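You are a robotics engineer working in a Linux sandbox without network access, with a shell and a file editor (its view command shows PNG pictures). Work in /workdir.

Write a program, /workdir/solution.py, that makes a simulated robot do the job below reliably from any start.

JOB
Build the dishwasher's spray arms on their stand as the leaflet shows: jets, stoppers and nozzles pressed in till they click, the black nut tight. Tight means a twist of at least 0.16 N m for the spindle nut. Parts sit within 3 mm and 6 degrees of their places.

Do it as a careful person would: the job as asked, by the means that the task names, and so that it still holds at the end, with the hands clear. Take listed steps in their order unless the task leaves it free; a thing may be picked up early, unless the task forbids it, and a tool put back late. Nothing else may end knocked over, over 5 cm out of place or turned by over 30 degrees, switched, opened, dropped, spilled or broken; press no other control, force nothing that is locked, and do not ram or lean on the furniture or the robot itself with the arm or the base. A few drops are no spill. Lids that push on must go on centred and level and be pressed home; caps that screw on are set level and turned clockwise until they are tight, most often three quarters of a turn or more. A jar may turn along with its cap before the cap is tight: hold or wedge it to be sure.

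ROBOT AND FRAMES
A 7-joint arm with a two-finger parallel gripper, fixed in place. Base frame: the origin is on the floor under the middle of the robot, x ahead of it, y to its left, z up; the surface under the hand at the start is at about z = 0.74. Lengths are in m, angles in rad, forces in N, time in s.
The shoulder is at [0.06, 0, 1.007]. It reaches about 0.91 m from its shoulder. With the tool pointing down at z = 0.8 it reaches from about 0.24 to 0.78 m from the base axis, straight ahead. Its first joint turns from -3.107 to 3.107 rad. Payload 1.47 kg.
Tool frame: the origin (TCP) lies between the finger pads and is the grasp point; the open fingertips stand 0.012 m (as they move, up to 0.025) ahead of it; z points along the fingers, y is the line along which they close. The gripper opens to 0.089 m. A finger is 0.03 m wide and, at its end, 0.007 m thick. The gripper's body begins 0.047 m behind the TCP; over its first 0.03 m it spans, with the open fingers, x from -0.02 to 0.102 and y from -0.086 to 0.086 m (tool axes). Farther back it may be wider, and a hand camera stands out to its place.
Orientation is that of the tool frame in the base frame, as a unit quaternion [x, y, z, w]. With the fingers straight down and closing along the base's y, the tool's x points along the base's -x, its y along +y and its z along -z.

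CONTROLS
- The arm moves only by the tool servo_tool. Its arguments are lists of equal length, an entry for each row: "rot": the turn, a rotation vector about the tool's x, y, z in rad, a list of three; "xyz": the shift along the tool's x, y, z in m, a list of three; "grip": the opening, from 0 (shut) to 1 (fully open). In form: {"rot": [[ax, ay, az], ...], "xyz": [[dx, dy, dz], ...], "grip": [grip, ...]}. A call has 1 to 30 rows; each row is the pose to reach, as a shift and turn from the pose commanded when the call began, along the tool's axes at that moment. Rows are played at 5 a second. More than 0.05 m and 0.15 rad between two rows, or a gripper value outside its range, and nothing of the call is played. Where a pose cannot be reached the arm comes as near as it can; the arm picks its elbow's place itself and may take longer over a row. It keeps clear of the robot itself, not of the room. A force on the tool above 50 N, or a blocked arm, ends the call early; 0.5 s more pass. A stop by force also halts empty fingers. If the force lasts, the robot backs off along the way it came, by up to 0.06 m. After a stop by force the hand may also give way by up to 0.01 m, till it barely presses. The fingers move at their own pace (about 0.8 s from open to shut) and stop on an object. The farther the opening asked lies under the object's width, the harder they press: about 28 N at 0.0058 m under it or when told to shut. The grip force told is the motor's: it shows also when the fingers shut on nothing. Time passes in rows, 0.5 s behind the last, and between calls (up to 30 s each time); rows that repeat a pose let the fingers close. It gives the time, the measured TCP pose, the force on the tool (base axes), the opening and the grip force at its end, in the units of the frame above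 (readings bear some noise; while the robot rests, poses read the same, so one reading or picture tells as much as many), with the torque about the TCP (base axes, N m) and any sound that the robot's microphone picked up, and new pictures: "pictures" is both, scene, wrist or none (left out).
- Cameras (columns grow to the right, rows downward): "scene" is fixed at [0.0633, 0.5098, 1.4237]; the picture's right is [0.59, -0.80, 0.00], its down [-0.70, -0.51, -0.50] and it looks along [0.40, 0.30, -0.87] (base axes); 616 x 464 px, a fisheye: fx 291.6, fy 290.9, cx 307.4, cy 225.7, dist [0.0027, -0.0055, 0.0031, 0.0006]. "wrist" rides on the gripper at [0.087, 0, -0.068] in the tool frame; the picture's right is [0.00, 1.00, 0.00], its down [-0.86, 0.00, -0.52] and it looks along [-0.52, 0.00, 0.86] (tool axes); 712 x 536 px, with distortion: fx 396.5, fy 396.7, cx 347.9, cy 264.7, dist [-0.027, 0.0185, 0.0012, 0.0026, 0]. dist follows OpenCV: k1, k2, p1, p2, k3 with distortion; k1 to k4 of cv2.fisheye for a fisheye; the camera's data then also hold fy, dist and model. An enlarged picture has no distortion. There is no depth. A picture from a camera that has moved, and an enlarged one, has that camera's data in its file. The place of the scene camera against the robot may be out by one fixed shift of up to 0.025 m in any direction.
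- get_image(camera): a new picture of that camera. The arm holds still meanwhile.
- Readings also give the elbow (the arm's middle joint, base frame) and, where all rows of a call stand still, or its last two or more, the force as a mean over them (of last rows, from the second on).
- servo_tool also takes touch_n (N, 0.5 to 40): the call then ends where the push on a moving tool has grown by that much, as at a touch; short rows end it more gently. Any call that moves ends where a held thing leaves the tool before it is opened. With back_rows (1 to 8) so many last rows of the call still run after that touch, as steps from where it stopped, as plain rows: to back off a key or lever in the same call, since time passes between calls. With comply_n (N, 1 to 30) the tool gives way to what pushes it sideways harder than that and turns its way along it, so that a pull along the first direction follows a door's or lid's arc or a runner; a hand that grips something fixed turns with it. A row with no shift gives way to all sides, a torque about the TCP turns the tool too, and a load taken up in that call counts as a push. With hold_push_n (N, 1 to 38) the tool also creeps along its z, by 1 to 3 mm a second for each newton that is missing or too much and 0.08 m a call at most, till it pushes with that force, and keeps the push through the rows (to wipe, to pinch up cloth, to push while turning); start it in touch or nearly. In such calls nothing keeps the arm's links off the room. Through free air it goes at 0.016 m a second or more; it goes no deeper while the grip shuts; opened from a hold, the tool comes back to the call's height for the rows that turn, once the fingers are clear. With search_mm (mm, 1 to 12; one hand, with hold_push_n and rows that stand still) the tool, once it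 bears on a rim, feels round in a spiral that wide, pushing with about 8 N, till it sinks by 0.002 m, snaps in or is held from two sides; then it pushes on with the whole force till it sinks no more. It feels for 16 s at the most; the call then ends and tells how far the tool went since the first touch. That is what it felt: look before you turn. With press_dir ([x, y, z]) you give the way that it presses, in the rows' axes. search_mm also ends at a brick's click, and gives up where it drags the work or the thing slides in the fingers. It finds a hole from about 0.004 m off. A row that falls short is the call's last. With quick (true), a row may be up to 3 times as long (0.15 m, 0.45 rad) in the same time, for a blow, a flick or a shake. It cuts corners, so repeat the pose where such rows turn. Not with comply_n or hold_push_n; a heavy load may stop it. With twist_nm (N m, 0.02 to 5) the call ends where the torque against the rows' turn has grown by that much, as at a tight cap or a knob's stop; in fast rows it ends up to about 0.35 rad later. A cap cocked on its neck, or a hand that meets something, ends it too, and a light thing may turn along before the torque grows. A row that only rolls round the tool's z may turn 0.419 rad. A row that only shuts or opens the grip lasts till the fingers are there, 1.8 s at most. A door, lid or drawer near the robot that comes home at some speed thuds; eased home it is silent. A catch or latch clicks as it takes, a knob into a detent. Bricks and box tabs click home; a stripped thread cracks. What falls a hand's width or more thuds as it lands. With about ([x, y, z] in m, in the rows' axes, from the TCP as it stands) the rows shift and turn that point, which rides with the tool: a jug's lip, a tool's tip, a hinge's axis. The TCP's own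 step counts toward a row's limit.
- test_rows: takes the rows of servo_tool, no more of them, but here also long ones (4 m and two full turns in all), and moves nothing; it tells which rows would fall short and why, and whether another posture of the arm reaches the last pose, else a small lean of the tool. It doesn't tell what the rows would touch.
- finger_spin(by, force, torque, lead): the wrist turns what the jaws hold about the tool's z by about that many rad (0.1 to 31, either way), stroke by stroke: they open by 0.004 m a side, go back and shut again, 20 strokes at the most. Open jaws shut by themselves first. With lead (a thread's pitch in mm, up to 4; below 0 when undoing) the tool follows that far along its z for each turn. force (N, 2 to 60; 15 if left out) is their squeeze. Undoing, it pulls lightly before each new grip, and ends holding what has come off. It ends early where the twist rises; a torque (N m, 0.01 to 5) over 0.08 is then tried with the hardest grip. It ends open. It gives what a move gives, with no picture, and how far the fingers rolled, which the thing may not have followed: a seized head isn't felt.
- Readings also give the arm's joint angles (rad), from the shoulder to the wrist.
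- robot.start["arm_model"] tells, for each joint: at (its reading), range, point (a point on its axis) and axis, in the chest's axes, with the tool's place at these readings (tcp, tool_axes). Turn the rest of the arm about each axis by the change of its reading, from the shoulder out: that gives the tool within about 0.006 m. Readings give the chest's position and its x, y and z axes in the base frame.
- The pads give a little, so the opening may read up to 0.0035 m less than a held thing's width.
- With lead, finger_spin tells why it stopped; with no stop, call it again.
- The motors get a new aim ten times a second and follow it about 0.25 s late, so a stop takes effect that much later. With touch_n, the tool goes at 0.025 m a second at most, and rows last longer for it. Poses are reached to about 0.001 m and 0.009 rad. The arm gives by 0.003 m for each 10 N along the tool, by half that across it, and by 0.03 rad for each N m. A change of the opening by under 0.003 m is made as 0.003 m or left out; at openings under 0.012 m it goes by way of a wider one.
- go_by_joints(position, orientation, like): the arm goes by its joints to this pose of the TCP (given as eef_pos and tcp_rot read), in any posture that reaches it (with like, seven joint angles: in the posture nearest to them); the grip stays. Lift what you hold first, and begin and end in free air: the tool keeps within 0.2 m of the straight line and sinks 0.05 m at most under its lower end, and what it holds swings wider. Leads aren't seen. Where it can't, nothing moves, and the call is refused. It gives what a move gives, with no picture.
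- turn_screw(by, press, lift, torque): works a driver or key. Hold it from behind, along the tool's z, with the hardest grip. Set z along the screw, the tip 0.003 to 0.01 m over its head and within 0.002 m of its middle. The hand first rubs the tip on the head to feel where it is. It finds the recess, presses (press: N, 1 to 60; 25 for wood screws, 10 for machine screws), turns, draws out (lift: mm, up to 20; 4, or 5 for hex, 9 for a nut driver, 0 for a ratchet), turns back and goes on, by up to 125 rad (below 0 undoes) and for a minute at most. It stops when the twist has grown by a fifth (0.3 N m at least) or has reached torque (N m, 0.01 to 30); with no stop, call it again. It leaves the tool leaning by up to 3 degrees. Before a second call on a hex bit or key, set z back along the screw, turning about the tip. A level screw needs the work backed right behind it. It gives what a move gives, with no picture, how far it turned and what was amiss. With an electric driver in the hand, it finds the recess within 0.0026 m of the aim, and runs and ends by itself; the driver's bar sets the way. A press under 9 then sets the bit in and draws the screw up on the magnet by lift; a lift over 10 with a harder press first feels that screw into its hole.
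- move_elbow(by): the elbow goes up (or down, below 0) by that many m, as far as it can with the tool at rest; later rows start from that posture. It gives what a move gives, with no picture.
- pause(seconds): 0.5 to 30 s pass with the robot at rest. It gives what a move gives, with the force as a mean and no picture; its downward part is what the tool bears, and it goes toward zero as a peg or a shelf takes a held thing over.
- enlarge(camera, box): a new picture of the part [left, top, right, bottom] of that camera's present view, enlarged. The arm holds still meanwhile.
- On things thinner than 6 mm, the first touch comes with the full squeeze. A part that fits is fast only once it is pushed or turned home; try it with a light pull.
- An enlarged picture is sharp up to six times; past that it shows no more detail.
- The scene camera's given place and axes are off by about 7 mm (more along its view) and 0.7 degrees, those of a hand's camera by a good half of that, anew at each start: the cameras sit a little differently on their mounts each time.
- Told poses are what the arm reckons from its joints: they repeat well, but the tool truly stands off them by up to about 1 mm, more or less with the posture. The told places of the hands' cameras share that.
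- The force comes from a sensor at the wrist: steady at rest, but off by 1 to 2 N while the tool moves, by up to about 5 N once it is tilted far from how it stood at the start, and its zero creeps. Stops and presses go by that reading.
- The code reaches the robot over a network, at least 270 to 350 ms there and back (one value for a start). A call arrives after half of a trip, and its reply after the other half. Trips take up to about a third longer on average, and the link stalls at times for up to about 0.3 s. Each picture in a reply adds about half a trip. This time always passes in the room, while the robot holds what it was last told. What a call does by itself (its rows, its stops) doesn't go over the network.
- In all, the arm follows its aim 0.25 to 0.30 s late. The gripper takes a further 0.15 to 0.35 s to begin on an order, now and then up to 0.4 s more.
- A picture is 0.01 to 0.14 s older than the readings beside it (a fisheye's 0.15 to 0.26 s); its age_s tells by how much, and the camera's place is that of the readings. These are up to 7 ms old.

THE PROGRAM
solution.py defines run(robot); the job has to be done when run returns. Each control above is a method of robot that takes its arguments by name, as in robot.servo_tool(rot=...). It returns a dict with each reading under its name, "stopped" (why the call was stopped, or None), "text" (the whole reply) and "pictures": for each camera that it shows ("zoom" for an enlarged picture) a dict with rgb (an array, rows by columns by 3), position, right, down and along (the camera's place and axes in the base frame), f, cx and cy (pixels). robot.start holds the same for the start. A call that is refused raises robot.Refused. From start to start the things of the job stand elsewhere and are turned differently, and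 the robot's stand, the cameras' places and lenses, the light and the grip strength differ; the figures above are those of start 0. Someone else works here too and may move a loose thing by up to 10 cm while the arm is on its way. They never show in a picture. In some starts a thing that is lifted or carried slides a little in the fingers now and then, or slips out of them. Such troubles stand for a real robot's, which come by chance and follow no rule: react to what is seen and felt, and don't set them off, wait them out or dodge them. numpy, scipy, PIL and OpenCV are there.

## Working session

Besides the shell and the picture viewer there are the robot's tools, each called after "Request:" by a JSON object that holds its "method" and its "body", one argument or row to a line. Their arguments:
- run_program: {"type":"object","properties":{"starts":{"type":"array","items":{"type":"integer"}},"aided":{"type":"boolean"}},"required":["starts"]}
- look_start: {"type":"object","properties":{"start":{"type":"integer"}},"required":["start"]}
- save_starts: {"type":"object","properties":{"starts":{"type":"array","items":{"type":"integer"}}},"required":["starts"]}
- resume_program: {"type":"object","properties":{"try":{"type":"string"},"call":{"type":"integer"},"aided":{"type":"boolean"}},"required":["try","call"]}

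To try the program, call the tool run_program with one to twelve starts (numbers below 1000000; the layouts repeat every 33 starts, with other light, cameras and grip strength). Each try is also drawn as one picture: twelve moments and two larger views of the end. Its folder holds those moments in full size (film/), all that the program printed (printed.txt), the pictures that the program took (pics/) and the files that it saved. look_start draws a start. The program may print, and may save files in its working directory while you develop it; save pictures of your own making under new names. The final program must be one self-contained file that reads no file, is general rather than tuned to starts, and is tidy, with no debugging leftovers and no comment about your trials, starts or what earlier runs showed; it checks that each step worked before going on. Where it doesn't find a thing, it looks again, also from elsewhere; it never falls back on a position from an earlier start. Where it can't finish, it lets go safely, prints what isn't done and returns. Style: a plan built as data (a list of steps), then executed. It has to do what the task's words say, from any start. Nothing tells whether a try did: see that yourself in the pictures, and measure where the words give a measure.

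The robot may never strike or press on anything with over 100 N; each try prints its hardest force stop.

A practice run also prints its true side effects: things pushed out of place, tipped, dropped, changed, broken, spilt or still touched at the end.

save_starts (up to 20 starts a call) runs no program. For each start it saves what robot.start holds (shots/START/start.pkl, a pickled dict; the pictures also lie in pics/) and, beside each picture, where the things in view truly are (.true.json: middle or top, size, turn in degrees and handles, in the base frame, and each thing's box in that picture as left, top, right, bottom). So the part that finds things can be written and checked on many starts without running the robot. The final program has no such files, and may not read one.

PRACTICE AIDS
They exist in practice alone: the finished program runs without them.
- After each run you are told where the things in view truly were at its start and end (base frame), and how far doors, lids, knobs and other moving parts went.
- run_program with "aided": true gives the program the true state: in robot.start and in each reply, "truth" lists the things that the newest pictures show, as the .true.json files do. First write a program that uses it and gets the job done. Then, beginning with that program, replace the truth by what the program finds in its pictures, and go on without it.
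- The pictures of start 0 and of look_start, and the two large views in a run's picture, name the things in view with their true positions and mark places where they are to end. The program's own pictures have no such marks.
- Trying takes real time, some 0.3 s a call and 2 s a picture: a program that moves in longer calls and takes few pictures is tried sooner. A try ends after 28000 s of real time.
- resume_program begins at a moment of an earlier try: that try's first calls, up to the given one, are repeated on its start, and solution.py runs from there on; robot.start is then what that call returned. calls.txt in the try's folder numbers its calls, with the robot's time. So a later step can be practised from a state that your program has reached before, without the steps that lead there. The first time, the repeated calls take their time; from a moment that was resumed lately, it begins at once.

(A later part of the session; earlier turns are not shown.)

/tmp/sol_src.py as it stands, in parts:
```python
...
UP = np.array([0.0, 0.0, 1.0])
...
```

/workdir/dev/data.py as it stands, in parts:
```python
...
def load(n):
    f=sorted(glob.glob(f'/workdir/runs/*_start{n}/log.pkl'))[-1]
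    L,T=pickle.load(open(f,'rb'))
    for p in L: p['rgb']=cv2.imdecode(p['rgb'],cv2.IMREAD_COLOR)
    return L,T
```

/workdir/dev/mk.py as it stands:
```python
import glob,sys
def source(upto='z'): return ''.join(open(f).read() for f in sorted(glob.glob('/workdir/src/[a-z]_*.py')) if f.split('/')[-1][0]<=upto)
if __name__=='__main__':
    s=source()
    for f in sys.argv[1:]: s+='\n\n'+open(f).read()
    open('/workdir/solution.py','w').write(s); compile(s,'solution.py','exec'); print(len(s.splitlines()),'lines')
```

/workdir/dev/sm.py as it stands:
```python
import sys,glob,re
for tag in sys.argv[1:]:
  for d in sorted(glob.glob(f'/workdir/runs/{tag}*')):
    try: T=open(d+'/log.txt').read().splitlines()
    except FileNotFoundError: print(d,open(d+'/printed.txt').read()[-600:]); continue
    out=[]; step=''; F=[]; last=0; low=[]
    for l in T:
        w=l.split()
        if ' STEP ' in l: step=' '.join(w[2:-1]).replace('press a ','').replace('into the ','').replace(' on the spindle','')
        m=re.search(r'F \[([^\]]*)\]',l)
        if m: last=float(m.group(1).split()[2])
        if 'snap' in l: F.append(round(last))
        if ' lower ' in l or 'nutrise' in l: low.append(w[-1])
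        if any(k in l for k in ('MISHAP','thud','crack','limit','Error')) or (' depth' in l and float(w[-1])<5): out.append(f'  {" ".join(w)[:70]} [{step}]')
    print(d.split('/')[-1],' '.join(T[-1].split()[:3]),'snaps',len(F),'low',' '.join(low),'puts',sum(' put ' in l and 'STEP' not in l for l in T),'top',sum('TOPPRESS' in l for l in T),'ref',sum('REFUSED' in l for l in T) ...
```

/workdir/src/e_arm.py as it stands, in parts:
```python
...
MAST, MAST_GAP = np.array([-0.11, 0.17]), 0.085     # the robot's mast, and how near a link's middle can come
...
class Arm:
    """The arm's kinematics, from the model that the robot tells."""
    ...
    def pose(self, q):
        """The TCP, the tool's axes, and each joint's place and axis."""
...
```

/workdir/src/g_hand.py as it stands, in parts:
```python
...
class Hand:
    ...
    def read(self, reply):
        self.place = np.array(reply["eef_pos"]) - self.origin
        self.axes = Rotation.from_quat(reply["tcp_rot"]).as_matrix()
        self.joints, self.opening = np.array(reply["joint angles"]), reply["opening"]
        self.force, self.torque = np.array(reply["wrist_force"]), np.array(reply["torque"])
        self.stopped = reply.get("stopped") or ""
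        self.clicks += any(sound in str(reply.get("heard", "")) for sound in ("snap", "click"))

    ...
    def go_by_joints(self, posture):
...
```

Request:
{"method": "run_program", "body": {
  "starts": [69,77,67,82]
}}

```text
start 69: the program ran to its end; ended at 1616 s after 830 calls; force stops 0; side effects: none; picture: runs/038_start69/film.png
truly, at the start (base frame, m): bearing ring middle [0.622, 0.317, 0.744], turned -79.0 degrees; wash arm middle [0.326, 0.52, 0.749], turned -52.0 degrees; spacer middle [0.609, 0.432, 0.753], turned 161.0 degrees; rinse arm middle [0.199, 0.336, 0.748], turned -43.0 degrees; bearing ring middle [0.584, 0.217, 0.744], turned 9.0 degrees; wash jet middle [0.338, 0.626, 0.748], turned 86.0 degrees; rinse nozzle middle [0.433, 0.071, 0.747], turned -148.0 degrees; rinse nozzle middle [0.48, 0.138, 0.747], turned 150.0 degrees; spindle nut middle [0.505, 0.282, 0.75], turned 151.0 degrees; nozzle board middle [0.414, 0.202, 0.747], turned -45.0 degrees; leaflet middle [0.474, 0.676, 0.873], turned -46.0 degrees
truly, at the end (base frame, m): wash arm middle [0.24, 0.452, 0.788], turned -45.0 degrees; spacer middle [0.24, 0.453, 0.81], turned -108.0 degrees; rinse arm middle [0.24, 0.453, 0.831], turned -134.0 degrees; bearing ring middle [0.24, 0.452, 0.843], turned 55.0 degrees; wash jet middle [0.205, 0.488, 0.801], turned -98.0 degrees; wash jet middle [0.176, 0.516, 0.801], turned -105.0 degrees; wash jet middle [0.304, 0.389, 0.801], turned 79.0 degrees; wash jet middle [0.275, 0.417, 0.801], turned -172.0 degrees; wash jet middle [0.332, 0.36, 0.801], turned -32.0 degrees; wash jet middle [0.148, 0.544, 0.801], turned 58.0 degrees; flush stopper middle [0.36, 0.332, 0.801], turned -65.0 degrees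; flush stopper middle [0.12, 0.573, 0.801], turned -135.0 degrees; rinse nozzle middle [0.326, 0.54, 0.842], turned -44.0 degrees; rinse nozzle middle [0.197, 0.408, 0.843], turned -45.0 degrees; rinse nozzle middle [0.284, 0.497, 0.842], turned -42.0 degrees; rinse nozzle middle [0.155, 0.365, 0.842], turned -43.0 degrees
press a jet into the wash arm at +0.050 m: the fingers missed the jet
press a stopper into the wash arm at +0.170 m: the arm was blocked (arm near the robot's body); the commanded pose is now the measured one
The spray arms are built.

start 77: the program ran to its end; ended at 1877 s after 983 calls; force stops 0; side effects: none; picture: runs/038_start77/film.png
truly, at the start (base frame, m): bearing ring middle [0.599, 0.021, 0.744], turned -152.0 degrees; wash arm middle [0.565, 0.475, 0.749], turned 117.0 degrees; spacer middle [0.8, 0.244, 0.753], turned 34.0 degrees; rinse arm middle [0.398, 0.281, 0.748], turned -50.0 degrees; bearing ring middle [0.818, 0.173, 0.744], turned -50.0 degrees; wash jet middle [0.265, 0.399, 0.749], turned 34.0 degrees; wash jet middle [0.147, 0.503, 0.748], turned -62.0 degrees; wash jet middle [0.283, 0.437, 0.748], turned 137.0 degrees; wash jet middle [0.145, 0.558, 0.748], turned 156.0 degrees; wash jet middle [0.195, 0.624, 0.748], turned 35.0 degrees; wash jet middle [0.412, 0.666, 0.748], turned 129.0 degrees; flush stopper middle [0.225, 0.44, 0.748], turned -170.0 degrees; flush stopper middle [0.489, 0.268, 0.748], turned -47.0 degrees; rinse nozzle middle [0.468, 0.126, 0.747], turned -94.0 degrees; rinse nozzle middle [0.721, 0.276, 0.747], turned 72.0 degrees; rinse nozzle middle [0.862, 0.213, 0.747], turned 94.0 degrees
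truly, at the end (base frame, m): wash arm middle [0.488, 0.346, 0.788], turned -45.0 degrees; rinse arm middle [0.488, 0.347, 0.831], turned -136.0 degrees; wash jet middle [0.523, 0.311, 0.801], turned -129.0 degrees; wash jet middle [0.424, 0.41, 0.801], turned -179.0 degrees; wash jet middle [0.452, 0.382, 0.801], turned -98.0 degrees; wash jet middle [0.396, 0.438, 0.801], turned 177.0 degrees; wash jet middle [0.551, 0.282, 0.801], turned 159.0 degrees; wash jet middle [0.579, 0.254, 0.801], turned -81.0 degrees; flush stopper middle [0.608, 0.226, 0.801], turned 50.0 degrees; flush stopper middle [0.368, 0.467, 0.801], turned -150.0 degrees; rinse nozzle middle [0.532, 0.39, 0.842], turned 131.0 degrees; rinse nozzle middle [0.4, 0.261, 0.842], turned 153.0 degrees; rinse nozzle middle [0.575, 0.432, 0.842], turned 147.0 degrees; rinse nozzle middle [0.443, 0.303, 0.842], turned -52.0 degrees; spindle nut middle [0.488, 0.347, 0.859], turned -139.0 degrees; jet board middle [0.283, 0.566, 0.747], turned -45.0 degrees
press a jet into the wash arm at +0.090 m: the jet has slid too far into the fingers
press a jet into the wash arm at +0.090 m: the part slipped out of the fingers
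press a jet into the wash arm at +0.130 m: the part slipped out of the fingers
press a jet into the wash arm at +0.130 m: the part slipped out of the fingers
press a stopper into the wash arm at +0.170 m: the stopper isn't where it was
The spray arms are built.

start 67: the program ran to its end; ended at 1780 s after 929 calls; force stops 0; side effects: none; picture: runs/038_start67/film.png
truly, at the start (base frame, m): bearing ring middle [0.459, -0.397, 0.744], turned 88.0 degrees; wash arm middle [0.702, 0.05, 0.749], turned -86.0 degrees; spacer middle [0.642, -0.271, 0.753], turned 99.0 degrees; rinse arm middle [0.478, 0.034, 0.748], turned -88.0 degrees; bearing ring middle [0.527, -0.16, 0.744], turned 145.0 degrees; wash jet middle [0.53, 0.043, 0.748], turned 160.0 degrees; wash jet middle [0.618, 0.068, 0.756], turned -38.0 degrees; wash jet middle [0.532, 0.216, 0.748], turned 49.0 degrees; wash jet middle [0.837, 0.24, 0.748], turned -29.0 degrees; wash jet middle [0.558, 0.406, 0.748], turned 13.0 degrees; wash jet middle [0.813, 0.311, 0.748], turned -32.0 degrees; flush stopper middle [0.646, 0.395, 0.748], turned 162.0 degrees; flush stopper middle [0.443, 0.375, 0.748], turned 3.0 degrees; rinse nozzle middle [0.622, -0.004, 0.755], turned -47.0 degrees; rinse nozzle middle [0.538, -0.227, 0.747], turned -158.0 degrees; rinse nozzle middle [0.668, -0.386, 0.747], turned -38.0 degrees
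truly, at the end (base frame, m): bearing ring middle [0.589, 0.0, 0.843], turned 135.0 degrees; wash arm middle [0.59, 0.0, 0.788], turned -90.0 degrees; spacer middle [0.59, 0.0, 0.81], turned 125.0 degrees; rinse arm middle [0.59, 0.0, 0.831], turned -179.0 degrees; wash jet middle [0.59, -0.09, 0.801], turned -161.0 degrees; wash jet middle [0.59, -0.05, 0.801], turned -118.0 degrees; wash jet middle [0.59, 0.05, 0.801], turned 127.0 degrees; wash jet middle [0.59, 0.13, 0.801], turned -179.0 degrees; wash jet middle [0.59, 0.09, 0.801], turned -90.0 degrees; wash jet middle [0.59, -0.13, 0.801], turned -159.0 degrees; flush stopper middle [0.59, -0.17, 0.801], turned -118.0 degrees; flush stopper middle [0.59, 0.17, 0.801], turned 102.0 degrees; rinse nozzle middle [0.652, 0.0, 0.842], turned 82.0 degrees; rinse nozzle middle [0.468, -0.001, 0.842], turned 121.0 degrees; rinse nozzle middle [0.711, 0.001, 0.842], turned 88.0 degrees; rinse nozzle middle [0.528, -0.001, 0.843], turned -97.0 degrees
press a jet into the wash arm at -0.090 m: the part slipped out of the fingers
The spray arms are built.

start 82: the program ran to its end; ended at 1633 s after 868 calls; force stops 0; side effects: none; picture: runs/038_start82/film.png
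truly, at the start (base frame, m): bearing ring middle [0.75, -0.268, 0.744], turned -71.0 degrees; wash arm middle [0.665, -0.058, 0.749], turned -96.0 degrees; spacer middle [0.603, -0.52, 0.753], turned 152.0 degrees; rinse arm middle [0.427, -0.173, 0.748], turned -88.0 degrees; bearing ring middle [0.65, -0.344, 0.744], turned 143.0 degrees; wash jet middle [0.545, 0.35, 0.748], turned 90.0 degrees; wash jet middle [0.399, 0.321, 0.749], turned 161.0 degrees; wash jet middle [0.49, -0.014, 0.748], turned 77.0 degrees; wash jet middle [0.733, 0.106, 0.748], turned 86.0 degrees; wash jet middle [0.548, -0.025, 0.756], turned 2.0 degrees; wash jet middle [0.413, 0.052, 0.748], turned -61.0 degrees; flush stopper middle [0.627, 0.313, 0.748], turned 117.0 degrees; flush stopper middle [0.583, 0.127, 0.748], turned -170.0 degrees; rinse nozzle middle [0.376, -0.446, 0.747], turned 128.0 degrees; rinse nozzle middle [0.732, -0.453, 0.747], turned -99.0 degrees; rinse nozzle middle [0.362, -0.338, 0.747], turned 56.0 degrees
truly, at the end (base frame, m): bearing ring middle [0.539, -0.1, 0.843], turned -59.0 degrees; wash arm middle [0.54, -0.1, 0.788], turned 90.0 degrees; spacer middle [0.54, -0.1, 0.81], turned -176.0 degrees; rinse arm middle [0.54, -0.1, 0.831], turned -180.0 degrees; wash jet middle [0.54, 0.03, 0.801], turned 131.0 degrees; wash jet middle [0.54, -0.19, 0.801], turned -159.0 degrees; wash jet middle [0.54, -0.23, 0.801], turned 178.0 degrees; wash jet middle [0.54, -0.01, 0.801], turned 129.0 degrees; wash jet middle [0.54, -0.15, 0.801], turned -119.0 degrees; wash jet middle [0.54, -0.05, 0.801], turned 6.0 degrees; flush stopper middle [0.539, 0.07, 0.801], turned 138.0 degrees; flush stopper middle [0.54, -0.27, 0.801], turned -162.0 degrees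; rinse nozzle middle [0.417, -0.1, 0.842], turned 96.0 degrees; rinse nozzle middle [0.662, -0.1, 0.842], turned 122.0 degrees; rinse nozzle middle [0.601, -0.1, 0.842], turned 90.0 degrees; rinse nozzle middle [0.477, -0.1, 0.842], turned 34.0 degrees
press a jet into the wash arm at -0.050 m: the fingers missed the jet
The spray arms are built.
```

```bash
cd /workdir/dev; python3 sm.py 038; for s in 67 69 77 82; do echo $s $(grep -c fixposture ../runs/038_start$s/log.txt); done; grep -h fixposture ../runs/038_start69/log.txt | cut -c1-120 | head -40; grep -B8 -A3 "blocked" ../runs/038_start69/log.txt | cut -c1-170 | head -30
```

```text
038_start67 929 END 1365s snaps 12 low -1.6 0.1 -0.7 -0.4 1.1 0.4 8.9 1.1 puts 9 top 3 ref 0
  208 MISHAP the part slipped out of the fingers [jet wash arm at -0.090 m]
038_start69 818 END 1260s snaps 12 low -1.0 -0.6 -0.8 -0.4 0.8 0.7 8.4 0.9 puts 4 top 1 ref 12
  154 MISHAP the fingers missed the jet [jet wash arm at +0.050 m]
  473 MISHAP the arm was blocked (arm near the robot's body); the comman [stopper wash arm at +0.170 m]
038_start77 983 END 1454s snaps 12 low -1.6 -0.2 -1.2 0.0 0.5 0.3 8.2 0.7 puts 8 top 2 ref 0
  221 MISHAP the jet has slid too far into the fingers [jet wash arm at +0.090 m]
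  260 servo_tool thud stopped in row 7: the held thing left the tool; th [jet wash arm at +0.090 m]
  260 MISHAP the part slipped out of the fingers [jet wash arm at +0.090 m]
  377 servo_tool thud stopped in row 4: the held thing left the tool; th [jet wash arm at +0.130 m]
  377 MISHAP the part slipped out of the fingers [jet wash arm at +0.130 m]
  420 servo_tool thud stopped in row 5: the held thing left the tool; th [jet wash arm at +0.130 m]
  420 MISHAP the part slipped out of the fingers [jet wash arm at +0.130 m]
  564 MISHAP the stopper isn't where it was [stopper wash arm at +0.170 m]
038_start82 868 END 1260s snaps 12 low -1.4 -0.5 -1.4 -0.6 0.9 0.4 8.1 0.8 puts 8 top 1 ref 0
  144 MISHAP the fingers missed the jet [jet wash arm at -0.050 m]
67 41
69 43
77 37
82 36
39   fixposture [-0.32  0.    0.33  0.   -0.05 -0.    0.04] [-0.3 -0.2  1. ]
105   fixposture [-0.19  0.01  0.19  0.   -0.03  0.07  0.  ] [-0.1 -0.2 -0.1]
107   fixposture [-0.19  0.01  0.19  0.   -0.03  0.06 -0.  ] [ 0.3 -0.2 -0.4]
109   fixposture [-0.18  0.01  0.19  0.   -0.03  0.06 -0.  ] [-0.4 -0.1 -0.7]
111   fixposture [-0.21  0.01  0.22  0.   -0.04  0.07  0.  ] [-0.9  0.4 -0.6]
113   fixposture [-0.21  0.01  0.21 -0.01 -0.02  0.06 -0.01] [-0.5  0.5  0.2]
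115   fixposture [-0.18  0.01  0.19  0.   -0.02  0.05 -0.01] [-0.1 -0.4 -0.2]
117   fixposture [-0.21  0.01  0.22  0.   -0.03  0.06 -0.01] [ 0.5 -0.4  0.3]
119   fixposture [-0.2   0.    0.2   0.   -0.03  0.05 -0.01] [ 0.2  0.1 -0.1]
121   fixposture [-0.18  0.01  0.19 -0.   -0.05  0.08  0.01] [-0.5  0.2 -0.2]
122   fixposture [ 0.4  -0.07 -0.41  0.    0.07 -0.16  0.01] [-0.  -0.  -0.1]
210   fixposture [ 0.25 -0.01 -0.28  0.01  0.1  -0.04 -0.07] [-0.1 -0.3  0.5]
212   fixposture [ 0.19 -0.01 -0.2   0.01  0.04 -0.04 -0.03] [ 0.5 -0.2  0.2]
215   fixposture [ 0.24 -0.03 -0.25  0.    0.04 -0.08 -0.  ] [ 0.   0.2 -0.4]
253   fixposture [-0.12  0.01  0.19  0.01 -0.09 -0.05  0.06] [0.1 0.4 0.3]
256   fixposture [-0.13  0.01  0.26  0.03 -0.15 -0.09  0.07] [-0.4 -0.2 -0.2]
305   fixposture [ 0.15  0.   -0.19  0.01  0.09 -0.02 -0.06] [0.2 0.1 0.5]
309   fixposture [-0.23  0.01  0.23  0.   -0.03  0.07 -0.01] [ 0.1 -0.5 -0.5]
311   fixposture [-0.23  0.01  0.24  0.   -0.03  0.06 -0.02] [-0.7 -0.1 -0.1]
313   fixposture [-0.21  0.01  0.22  0.   -0.03  0.06 -0.02] [-0.1  0.2  0.3]
314   fixposture [ 0.38 -0.05 -0.38 -0.01  0.06 -0.12  0.04] [ 0.4 -0.   0.3]
349   fixposture [ 0.11  0.   -0.19  0.    0.16  0.   -0.08] [-0.1 -0.3  0.8]
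354   fixposture [ 0.11  0.01 -0.17 -0.01  0.14  0.03 -0.06] [ 0.4 -0.2 -0.6]
407   fixposture [ 0.17 -0.   -0.17  0.01  0.08 -0.02 -0.06] [ 0.4 -0.6  0.6]
410   fixposture [ 0.2  -0.01 -0.21  0.01  0.05 -0.03 -0.04] [-0.1  0.4  0.4]
412   fixposture [ 0.18 -0.01 -0.18  0.01  0.04 -0.03 -0.02] [-0.4 -0.3 -0.5]
415   fixposture [ 0.22 -0.03 -0.23  0.01  0.04 -0.08 -0.01] [-0.3 -0.5 -0.3]
472   fixposture [ 0.01  0.02 -0.03 -0.04  0.03  0.02 -0.48] [4.8 7.  0.4]
507   fixposture [-0.13  0.01  0.16  0.01 -0.07 -0.03  0.04] [ 0.1 -0.3  0.7]
510   fixposture [ 0.19  0.01 -0.19 -0.    0.01  0.02 -0.  ] [-0.5  0.2 -0.3]
545   fixposture [-0.19  0.01  0.23  0.   -0.1   0.    0.07] [-0.1 -0.6  0.2]
547   fixposture [-0.17  0.    0.18 -0.   -0.02  0.    0.02] [-0.2  0.2  0.4]
594   fixposture [-0.18  0.01  0.2  -0.   -0.06  0.    0.04] [-0.1 -0.1 -0.8]
596   fixposture [-0.25  0.    0.26 -0.   -0.04  0.    0.03] [ 0.1 -0.4 -0.3]
617   fixposture [-0.15  0.    0.16  0.   -0.04 -0.    0.03] [-0.   0.1 -0.2]
619   fixposture [-0.18  0.    0.19 -0.   -0.03 -0.    0.02] [ 0.2  0.1 -0.3]
671   fixposture [ 0.36 -0.01 -0.36  0.01 -0.03 -0.03  0.03] [0.7 0.3 0.3]
673   fixposture [ 0.24  0.01 -0.25 -0.    0.03  0.05 -0.02] [ 0.3  0.  -0.1]
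709   fixposture [ 0.13  0.   -0.15 -0.    0.03  0.02 -0.02] [ 0.1 -0.3  0.4]
787   fixposture [-0.18  0.01  0.19  0.   -0.04 -0.02  0.03] [ 0.5 -0.2  0.1]
455     mv [120.2 573.3  96.9] d [ 0.5  3.  13.1] F [-0.6 -4.4 18.6] T [-0.18 -0.06  0.  ] o 0.0 
457   TOPPRESS
457 STEP press a stopper into the wash arm at +0.170 m 651s
461   refit stopper [-87.  664.3   8.2] [ 0.2 -0.2  0. ] 0.0 [0.97]
465   refit stopper [-86.8 664.1   8.2] [-0.1  1.2  0. ] 0.01 [0.97]
466  grip stopper [-86.9 665.4   8.2] [-0.17 -0.98  0.  ] ready False lean 0.0 roll 0.0 shift 0.0 op 0.027 easy w 17.0
467     mv [-87.4 663.3  26.7] d [-0.1 -0.1  0.2] F [ 0.2 -0.5  0.1] T [-0.01 -0.05  0.  ] o 26.3 
468     mv [-87.3 663.4  27. ] d [-0.  -0.   0.5] F [ 0.2 -0.5  0.4] T [-0.01 -0.07  0.  ] o 16.9 
472    servo_tool None stopped in row 1: the arm was blocked (arm near the robot's body); the
472   fixposture [ 0.01  0.02 -0.03 -0.04  0.03  0.02 -0.48] [4.8 7.  0.4]
473    go_by_joints None the arm was blocked (arm near the robot's body); the commanded pose is
473 MISHAP the arm was blocked (arm near the robot's body); the commanded pose is now the measured one
479     mv [-120.9  622.1   26.7] d [0. 0. 0.] F [ 0.7 -1.5  0.1] T [ 0.04 -0.04  0.  ] o 16.9 touch
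482  put stopper [-120.1  620.     8.2]
493  survey ['jet board', 'rinse arm', 'nozzle board'] True 0 {'jet': 0, 'stopper': 1, 'nozzle': 4, 'spacer': 1, 'bearing ring': 1, 'spindle nut': 1}
```

```bash
cd /workdir/runs; for s in 69 82; do grep -B8 -A22 "missed" 038_start$s/log.txt | grep -v "survey\|fixpos" | cut -c1-170 | head -16; done; for s in 77 67; do grep -B5 -A14 "slipped\|too far" 038_start$s/log.txt | grep "grip\|MISHAP\|left the\|held\|thud" | cut -c1-150; done
```

```text
135     mv [188.1 479.9  76.4] d [-0.2  1.1  7.9] F [-1.6 -4.3 17.4] T [ 0.05 -0.41 -0.87] o 16.9 
136     mv [188.3 479.9  77.2] d [-0.3  0.  -0.3] F [ 0.4  0.  -1.7] T [ 0.03 -0.13 -0.77] o 16.9 
140 STEP press a jet into the wash arm at +0.050 m 224s
146   refit jet [419.4 520.3   8.2] [-0.  -0.3  0. ] 0.02 [0.96]
150   refit jet [419.4 520.    8.2] [0.3 2.  0. ] 0.01 [0.94]
151  grip jet [419.6 521.9   8.2] [-0.15 -0.99  0.  ] ready True lean -0.14 roll 0.0 shift -0.015 op 0.027 easy w 17.0
152     mv [417.1 505.8  27.9] d [-0.1  0.4  0.1] F [ 0.1  0.4 -0.2] T [-0.13 -0.06 -0.01] o 26.3 
153     mv [417.1 505.6  27.6] d [-0.1  0.2 -0.2] F [ 0.1  0.4 -0.3] T [-0.13 -0.07 -0.01] o 0.0 
154 MISHAP the fingers missed the jet
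170   refit jet [338.1 626.4   8.2] [ 0.1 -0.1  0. ] -0.01 [0.96]
174   refit jet [338.2 626.3   8.2] [0.2 1.6 0. ] 0.01 [0.95]
175  grip jet [338.4 628.    8.2] [-0.06 -1.    0.  ] ready True lean -0.14 roll 0.0 shift -0.015 op 0.027 easy w 17.0
176     mv [337.5 611.2  27.6] d [ 0.1 -0.1 -0.2] F [0.  0.8 0.4] T [-0.18 -0.03  0.  ] o 27.4 
177     mv [337.5 611.2  27.8] d [ 0.1 -0.1 -0. ] F [0.  0.7 0.4] T [-0.16 -0.04 -0.01] o 16.9 
182   rim 6.6 [275.5 416.7  57. ] [-0.7  1.   0. ]
184   rim 6.6 [274.9 417.7  57. ] [0.5 0.1 0. ]
129     mv [ 540.6 -139.9   63.8] d [ 0.5 -0.9  1.5] F [-0.3  0.6  2. ] T [-0.06  0.04  0.03] o 36.0 
129   lower -0.5
132 STEP press a jet into the wash arm at -0.050 m 185s
137   refit jet [412.7  50.6   8.2] [ 0.1 -0.3  0. ] 0.03 [0.97]
140   refit jet [412.9  50.3   8.2] [ 0.5 -0.1  0. ] 0.0 [0.95]
141  grip jet [413.3  50.2   8.2] [-0.49  0.87  0.  ] ready True lean -0.14 roll 0.0 shift -0.015 op 0.027 easy w 17.0
142     mv [405.5  65.1  27.4] d [ 0.3  0.3 -0.4] F [ 0.1 -0.2  0. ] T [-0.01  0.01  0.  ] o 27.3 
143     mv [405.4  65.2  27.6] d [ 0.2  0.4 -0.2] F [ 0.3 -0.4  0. ] T [0.02 0.05 0.  ] o 0.0 
144 MISHAP the fingers missed the jet
159   refit jet [456.5 132.8   8.2] [-0.2 -0.2  0. ] -0.02 [0.95]
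162   refit jet [456.4 132.6   8.2] [-1.   1.2  0. ] 0.04 [0.93]
163  grip jet [455.3 133.8   8.2] [ 0.91 -0.41  0.  ] ready True lean -0.14 roll 0.0 shift -0.015 op 0.021 easy w 17.0
164     mv [471.  126.4  28.3] d [ 0.4 -0.6  0.4] F [-0.3  0.1  0.1] T [-0.03 -0.01  0.02] o 19.9 
165     mv [470.9 126.4  28.3] d [ 0.3 -0.6  0.4] F [-0.3  0.4  0.1] T [-0.07 -0.01  0.03] o 16.8 
175   rim 6.6 [539.8 -52.4  57. ] [0.3 0.6 0. ]
177   rim 6.6 [540.1 -51.7  57. ] [-0.2  0.2  0. ]
221   held 6.6 [-1.9  0.  20.1] [10.3  0.2 -0.8] [0.01  0.001 0.119]
221 MISHAP the jet has slid too far into the fingers
253  grip jet [195.9 625.    8.2] [-0.81 -0.58  0.  ] ready True lean -0.14 roll 0.0 shift -0.015 op 0.027 easy w 17.0
260    servo_tool thud stopped in row 7: the held thing left the tool; the commanded pose is 
260 MISHAP the part slipped out of the fingers
280  grip jet [512.3 144.2   8.2] [-0.34  0.94  0.  ] ready True lean -0.14 roll 0.0 shift -0.015 op 0.023 easy w 17.0
291   held 6.6 [-1.9  0.  20.2] [ 0.5  0.1 -0.4] [-0.    -0.003 -0.002]
372  grip jet [454.9 520.    8.2] [ 0.2  -0.98  0.  ] ready True lean -0.14 roll 0.0 shift -0.015 op 0.027 easy w 17.0
377    servo_tool thud stopped in row 4: the held thing left the tool; the commanded pose is 
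377 MISHAP the part slipped out of the fingers
396  grip jet [446.3 486.1   8.2] [ 0.57 -0.82  0.  ] ready False lean 0.0 roll 0.0 shift 0.0 op 0.034 easy w 24.0
415  grip jet [479.7 497.8   8.2] [ 1.   -0.01  0.  ] ready True lean -0.14 roll 0.0 shift -0.015 op 0.027 easy w 17.0
420    servo_tool thud stopped in row 5: the held thing left the tool; the commanded pose is 
420 MISHAP the part slipped out of the fingers
439  grip jet [518.6 480.9   8.2] [0.98 0.18 0.  ] ready True lean -0.14 roll 0.0 shift -0.015 op 0.027 easy w 17.0
454   held 6.6 [-1.9  0.  20.1] [0.1 0.2 0.2] [ 0.001 -0.001  0.004]
201  grip jet [559.8 406.5   8.2] [-0.97 -0.24  0.  ] ready True lean -0.14 roll 0.0 shift -0.015 op 0.027 easy w 17.0
208    servo_tool None stopped in row 6: the held thing left the tool; the commanded pose is 
208 MISHAP the part slipped out of the fingers
229  grip jet [461.9 399.2   8.2] [-0.22 -0.98  0.  ] ready True lean -0.14 roll 0.0 shift -0.015 op 0.027 easy w 17.0
241   held 6.6 [-1.9  0.  20.1] [ 1.2  0.1 -1.2] [0.001 0.004 0.004]
```

```bash
cd /workdir/dev; export OMP_NUM_THREADS=1; grep -h REFUSED ../runs/038_start69/log.txt | cut -c1-220; sed -n 468,480p ../runs/038_start69/calls.txt; grep -B12 -A8 "^260 MISHAP" ../runs/038_start77/log.txt | grep -v " mv \| rim " | cut -c1-150; grep " put " ../runs/038_start77/log.txt | grep -v STEP
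```

```text
105 REFUSED go_by_joints it found no way there; nothing moved [ 1.82  0.38  0.19  2.44 -1.6   1.49  2.81] [ 2.01  0.37 -0.    2.44 -1.57  1.42  2.81]
107 REFUSED go_by_joints it found no way there; nothing moved [ 1.82  0.37  0.19  2.44 -1.6   1.48  2.8 ] [ 2.01  0.37 -0.    2.44 -1.57  1.42  2.81]
109 REFUSED go_by_joints it found no way there; nothing moved [ 1.82  0.37  0.19  2.44 -1.6   1.48  2.8 ] [ 2.01  0.37 -0.    2.44 -1.57  1.42  2.81]
111 REFUSED go_by_joints it found no way there; nothing moved [ 1.8   0.38  0.22  2.44 -1.61  1.49  2.81] [ 2.01  0.37 -0.    2.44 -1.57  1.42  2.81]
113 REFUSED go_by_joints it found no way there; nothing moved [ 1.78  0.31  0.21  2.55 -1.71  1.45  2.84] [ 1.99  0.3  -0.    2.55 -1.69  1.39  2.85]
115 REFUSED go_by_joints it found no way there; nothing moved [ 1.81  0.31  0.19  2.55 -1.71  1.44  2.85] [ 1.99  0.3  -0.    2.55 -1.69  1.39  2.85]
117 REFUSED go_by_joints it found no way there; nothing moved [ 1.78  0.31  0.22  2.55 -1.72  1.45  2.84] [ 1.99  0.3  -0.    2.55 -1.69  1.39  2.85]
119 REFUSED go_by_joints it found no way there; nothing moved [ 1.79  0.31  0.2   2.55 -1.72  1.44  2.84] [ 1.99  0.3  -0.    2.55 -1.69  1.39  2.85]
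121 REFUSED go_by_joints it found no way there; nothing moved [ 1.84  0.51  0.19  2.21 -1.42  1.59  2.73] [ 2.01  0.5   0.    2.21 -1.37  1.51  2.71]
309 REFUSED go_by_joints it found no way there; nothing moved [ 1.78  0.34  0.23  2.52 -1.89  1.41  2.83] [ 2.01  0.32 -0.    2.51 -1.86  1.34  2.85]
311 REFUSED go_by_joints it found no way there; nothing moved [ 1.78  0.33  0.23  2.52 -1.89  1.4   2.83] [ 2.01  0.32 -0.    2.51 -1.86  1.34  2.85]
313 REFUSED go_by_joints it found no way there; nothing moved [ 1.8   0.33  0.22  2.52 -1.89  1.4   2.83] [ 2.01  0.32 -0.    2.51 -1.86  1.34  2.85]
468 842.5 s servo_tool
469 844.2 s servo_tool
470 846.5 s servo_tool
471 848.7 s servo_tool
472 849.7 s servo_tool
473 850.8 s go_by_joints
474 852.4 s servo_tool
475 854.3 s servo_tool
476 856.2 s servo_tool
477 858.1 s servo_tool
478 859.5 s servo_tool
479 861.6 s servo_tool
480 862.6 s servo_tool
221   held 6.6 [-1.9  0.  20.1] [10.3  0.2 -0.8] [0.01  0.001 0.119]
221 MISHAP the jet has slid too far into the fingers
225   fixposture [-0.16  0.01  0.19  0.   -0.07 -0.05  0.04] [ 1.3 -0.2 -0.1]
233  put jet [139.8 580.    8.2]
244  survey ['jet board', 'rinse arm', 'nozzle board'] True 0 {'jet': 3, 'stopper': 2, 'nozzle': 4, 'spacer': 1, 'bearing ring': 1, 'spindle nut': 1}
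248   refit jet [195.4 624.2   8.2] [ 0.2 -0.3  0. ] 0.03 [0.97]
252   refit jet [195.5 623.9   8.2] [0.4 1.1 0. ] 0.0 [0.95]
253  grip jet [195.9 625.    8.2] [-0.81 -0.58  0.  ] ready True lean -0.14 roll 0.0 shift -0.015 op 0.027 easy w 17.0
260    servo_tool thud stopped in row 7: the held thing left the tool; the commanded pose is 
260 MISHAP the part slipped out of the fingers
273  survey ['jet board', 'rinse arm', 'nozzle board'] True 0 {'jet': 3, 'stopper': 2, 'nozzle': 4, 'spacer': 1, 'bearing ring': 1, 'spindle nut': 1}
276   refit jet [511.6 144.6   8.2] [-0.2 -0.2  0. ] 0.03 [0.97]
279   refit jet [511.4 144.4   8.2] [ 0.9 -0.2  0. ] -0.0 [0.96]
280  grip jet [512.3 144.2   8.2] [-0.34  0.94  0.  ] ready True lean -0.14 roll 0.0 shift -0.015 op 0.023 easy w 17.0
233  put jet [139.8 580.    8.2]
363  put jet [459.8 520.    8.2]
407  put jet [479.8 500.    8.2]
500  put stopper [499.8 480.    8.2]
654  put spacer [679.8 200.   13. ]
716  put bearing ring [699.8 -20.    4.5]
869  put nozzle [619.8 340.    6.7]
934  put nozzle [699.8 -20.    6.7]
```

```bash
cd /workdir/dev; export OMP_NUM_THREADS=1; cat > x5.py <<'E'
def _run(robot):
    import PIL.Image
    s=robot.start; s0=pickle.load(open('/workdir/shots/3/start.pkl','rb')); arm=Arm(s0)
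    print({k:s[k] for k in ('joint angles','eef_pos','wrist_force','torque','elbow')})
    PIL.Image.fromarray(robot.get_image(camera='scene')['pictures']['scene']['rgb']).save('sc.png')
    def info(q):
        tcp,tool,J,_=arm.pose(q); d=lambda a,b:np.linalg.norm(np.linspace(a,b,30)[:,:2]-MAST,axis=1).min()
        return 'q %s upper %.3f fore %.3f'%(q.round(2),d(J[0],J[3]),d(J[3],J[5]))
    print(info(np.array(s['joint angles'])))
    def go(q):
        p,a=arm.pose(q)[:2]
        try: r=robot.go_by_joints(position=(p+.74*UP).tolist(),like=q.tolist(),orientation=Rotation.from_matrix(a).as_quat().tolist())
        except robot.Refused as e: return 'refused '+str(e)[:40]
        return r['stopped'] or ('' if np.abs(np.array(r['joint angles'])-q).max()<.05 else 'other %s'%np.round(r['joint angles'],2))
    r=robot.servo_tool(rot=[[0,0,0]]*3,xyz=[[0,0,-.04],[0,0,-.08],[0,0,-.12]],grip=[0]*3); print(r['stopped'],r['joint angles'])
    for q2,q4 in ((0.6,1.2),(0.3,1.6),(0.0,2.0),(-0.4,2.3)):
        for az in np.arange(1.6,2.3,.03):
            q=np.array([az,q2,0,q4,0,np.pi-q2-q4,0.0]); e=go(q)
            if e: print(e,info(q)); break
        q[0]=1.5; go(q)
def run(robot): _run(robot)
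E
python3 mk.py log.py x5.py
```

```text
2268 lines
```

Request:
{"method": "resume_program", "body": {
  "try": "038_start69",
  "call": 471
}}

```text
start 69: the program ran to its end; ended at 878 s after 12 calls; force stops 0; side effects: wa jet6 is still touched; picture: runs/039_start69/film.png
truly, at the start (base frame, m): bearing ring middle [0.622, 0.317, 0.744], turned -79.0 degrees; wash arm middle [0.326, 0.52, 0.749], turned -52.0 degrees; spacer middle [0.609, 0.432, 0.753], turned 161.0 degrees; rinse arm middle [0.199, 0.336, 0.748], turned -43.0 degrees; bearing ring middle [0.584, 0.217, 0.744], turned 9.0 degrees; wash jet middle [0.338, 0.626, 0.748], turned 86.0 degrees; rinse nozzle middle [0.433, 0.071, 0.747], turned -148.0 degrees; rinse nozzle middle [0.48, 0.138, 0.747], turned 150.0 degrees; spindle nut middle [0.505, 0.282, 0.75], turned 151.0 degrees; nozzle board middle [0.414, 0.202, 0.747], turned -45.0 degrees; leaflet middle [0.474, 0.676, 0.873], turned -46.0 degrees
truly, at the end (base frame, m): wash arm middle [0.24, 0.452, 0.788], turned -45.0 degrees; spacer middle [0.609, 0.432, 0.753], turned 161.0 degrees; rinse arm middle [0.199, 0.336, 0.748], turned -43.0 degrees; bearing ring middle [0.584, 0.217, 0.744], turned 9.0 degrees; wash jet middle [0.304, 0.389, 0.801], turned 79.0 degrees; wash jet middle [0.276, 0.417, 0.802], turned -170.0 degrees; wash jet middle [0.333, 0.36, 0.802], turned 8.0 degrees; flush stopper middle [0.085, 0.357, 0.996], turned 173.0 degrees; rinse nozzle middle [0.433, 0.071, 0.747], turned -148.0 degrees; rinse nozzle middle [0.153, 0.291, 0.747], turned -142.0 degrees; rinse nozzle middle [0.032, 0.454, 0.747], turned 80.0 degrees; rinse nozzle middle [0.48, 0.138, 0.747],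 turned 150.0 degrees; spindle nut middle [0.505, 0.282, 0.75], turned 151.0 degrees; jet board middle [0.035, 0.672, 0.747], turned -45.0 degrees
{'joint angles': [1.876, 0.826, -0.084, 1.241, 0.068, 1.079, -1.412], 'eef_pos': [-0.1053, 0.6436, 0.8259], 'wrist_force': [-0.2, 0.1, 0.4], 'torque': [-0.02, -0.02, 0.0], 'elbow': [-0.0111, 0.2412, 1.1669]}
q [ 1.88  0.83 -0.08  1.24  0.07  1.08 -1.41] upper 0.115 fore 0.121
None [1.855, 0.747, -0.056, 1.026, 0.038, 1.37, -1.393]
other [ 1.62  0.6   0.06  1.2  -0.03  1.34  0.02] q [1.66 0.6  0.   1.2  0.   1.34 0.  ] upper 0.154 fore 0.156
other [ 1.54  0.3   0.07  1.6  -0.03  1.24  0.02] q [1.6  0.3  0.   1.6  0.   1.24 0.  ] upper 0.169 fore 0.165
other [ 1.5  -0.    0.1   2.    0.    1.13  0.  ] q [1.6  0.   0.   2.   0.   1.14 0.  ] upper 0.205 fore 0.165
other [ 1.55 -0.4   0.04  2.3   0.02  1.24 -0.02] q [ 1.6  -0.4   0.    2.3   0.    1.24  0.  ] upper 0.240 fore 0.165
```

```bash
cd /workdir/dev; export OMP_NUM_THREADS=1; python3 - <<'E'
s=open('x5.py').read()
s=s.replace("""return r['stopped'] or ('' if np.abs(np.array(r['joint angles'])-q).max()<.05 else 'other %s'%np.round(r['joint angles'],2))""","""last[0]=np.array(r['joint angles']); return r['stopped']""")
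s=s.replace("    def go(q):","    last=[None]\n    def go(q):").replace("if e: print(e,info(q)); break","if e: print(e,info(q),'| last',info(last[0])); break").replace("((0.6,1.2),","((0.83,1.1),(0.6,1.2),")
open('x5.py','w').write(s)
E
python3 mk.py log.py x5.py
```

```text
2269 lines
```

Request:
{"method": "resume_program", "body": {
  "try": "038_start69",
  "call": 471
}}

```text
start 69: the program ran to its end; ended at 953 s after 76 calls; force stops 0; side effects: wa jet6 is still touched; picture: runs/040_start69/film.png
truly, at the start (base frame, m): bearing ring middle [0.622, 0.317, 0.744], turned -79.0 degrees; wash arm middle [0.326, 0.52, 0.749], turned -52.0 degrees; spacer middle [0.609, 0.432, 0.753], turned 161.0 degrees; rinse arm middle [0.199, 0.336, 0.748], turned -43.0 degrees; bearing ring middle [0.584, 0.217, 0.744], turned 9.0 degrees; wash jet middle [0.338, 0.626, 0.748], turned 86.0 degrees; rinse nozzle middle [0.433, 0.071, 0.747], turned -148.0 degrees; rinse nozzle middle [0.48, 0.138, 0.747], turned 150.0 degrees; spindle nut middle [0.505, 0.282, 0.75], turned 151.0 degrees; nozzle board middle [0.414, 0.202, 0.747], turned -45.0 degrees; leaflet middle [0.474, 0.676, 0.873], turned -46.0 degrees
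truly, at the end (base frame, m): wash arm middle [0.24, 0.452, 0.788], turned -45.0 degrees; spacer middle [0.609, 0.432, 0.753], turned 161.0 degrees; rinse arm middle [0.199, 0.336, 0.748], turned -43.0 degrees; bearing ring middle [0.584, 0.217, 0.744], turned 9.0 degrees; wash jet middle [0.304, 0.389, 0.801], turned 79.0 degrees; wash jet middle [0.276, 0.417, 0.802], turned -170.0 degrees; wash jet middle [0.333, 0.36, 0.802], turned 8.0 degrees; flush stopper middle [0.085, 0.357, 0.995], turned 171.0 degrees; rinse nozzle middle [0.433, 0.071, 0.747], turned -148.0 degrees; rinse nozzle middle [0.153, 0.291, 0.747], turned -142.0 degrees; rinse nozzle middle [0.032, 0.454, 0.747], turned 80.0 degrees; rinse nozzle middle [0.48, 0.138, 0.747], turned 150.0 degrees; spindle nut middle [0.505, 0.282, 0.75], turned 151.0 degrees; jet board middle [0.035, 0.672, 0.747], turned -45.0 degrees
{'joint angles': [1.876, 0.826, -0.084, 1.241, 0.068, 1.079, -1.412], 'eef_pos': [-0.1053, 0.6436, 0.8259], 'wrist_force': [-0.2, 0.1, 0.4], 'torque': [-0.02, -0.02, 0.0], 'elbow': [-0.0111, 0.2412, 1.1669]}
q [ 1.88  0.83 -0.08  1.24  0.07  1.08 -1.41] upper 0.115 fore 0.121
None [1.855, 0.749, -0.056, 1.023, 0.038, 1.37, -1.393]
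refused it found no way there; nothing moved q [1.9  0.83 0.   1.1  0.   1.21 0.  ] upper 0.106 fore 0.112 | last q [1.87 0.83 0.   1.1  0.   1.22 0.  ] upper 0.113 fore 0.119
refused it found no way there; nothing moved q [1.93 0.6  0.   1.2  0.   1.34 0.  ] upper 0.100 fore 0.099 | last q [ 1.84  0.6   0.08  1.2  -0.05  1.34  0.03] upper 0.114 fore 0.113
refused it found no way there; nothing moved q [2.02 0.3  0.   1.6  0.   1.24 0.  ] upper 0.120 fore 0.079 | last q [ 1.94  0.3   0.06  1.6  -0.02  1.24  0.01] upper 0.125 fore 0.089
refused it found no way there; nothing moved q [1.99 0.   0.   2.   0.   1.14 0.  ] upper 0.192 fore 0.086 | last q [1.66 0.   0.3  2.   0.   1.14 0.  ] upper 0.193 fore 0.092
refused it found no way there; nothing moved q [ 2.08 -0.4   0.    2.3   0.    1.24  0.  ] upper 0.240 fore 0.066 | last q [ 1.98 -0.4   0.06  2.3   0.03  1.24 -0.02] upper 0.240 fore 0.070
```

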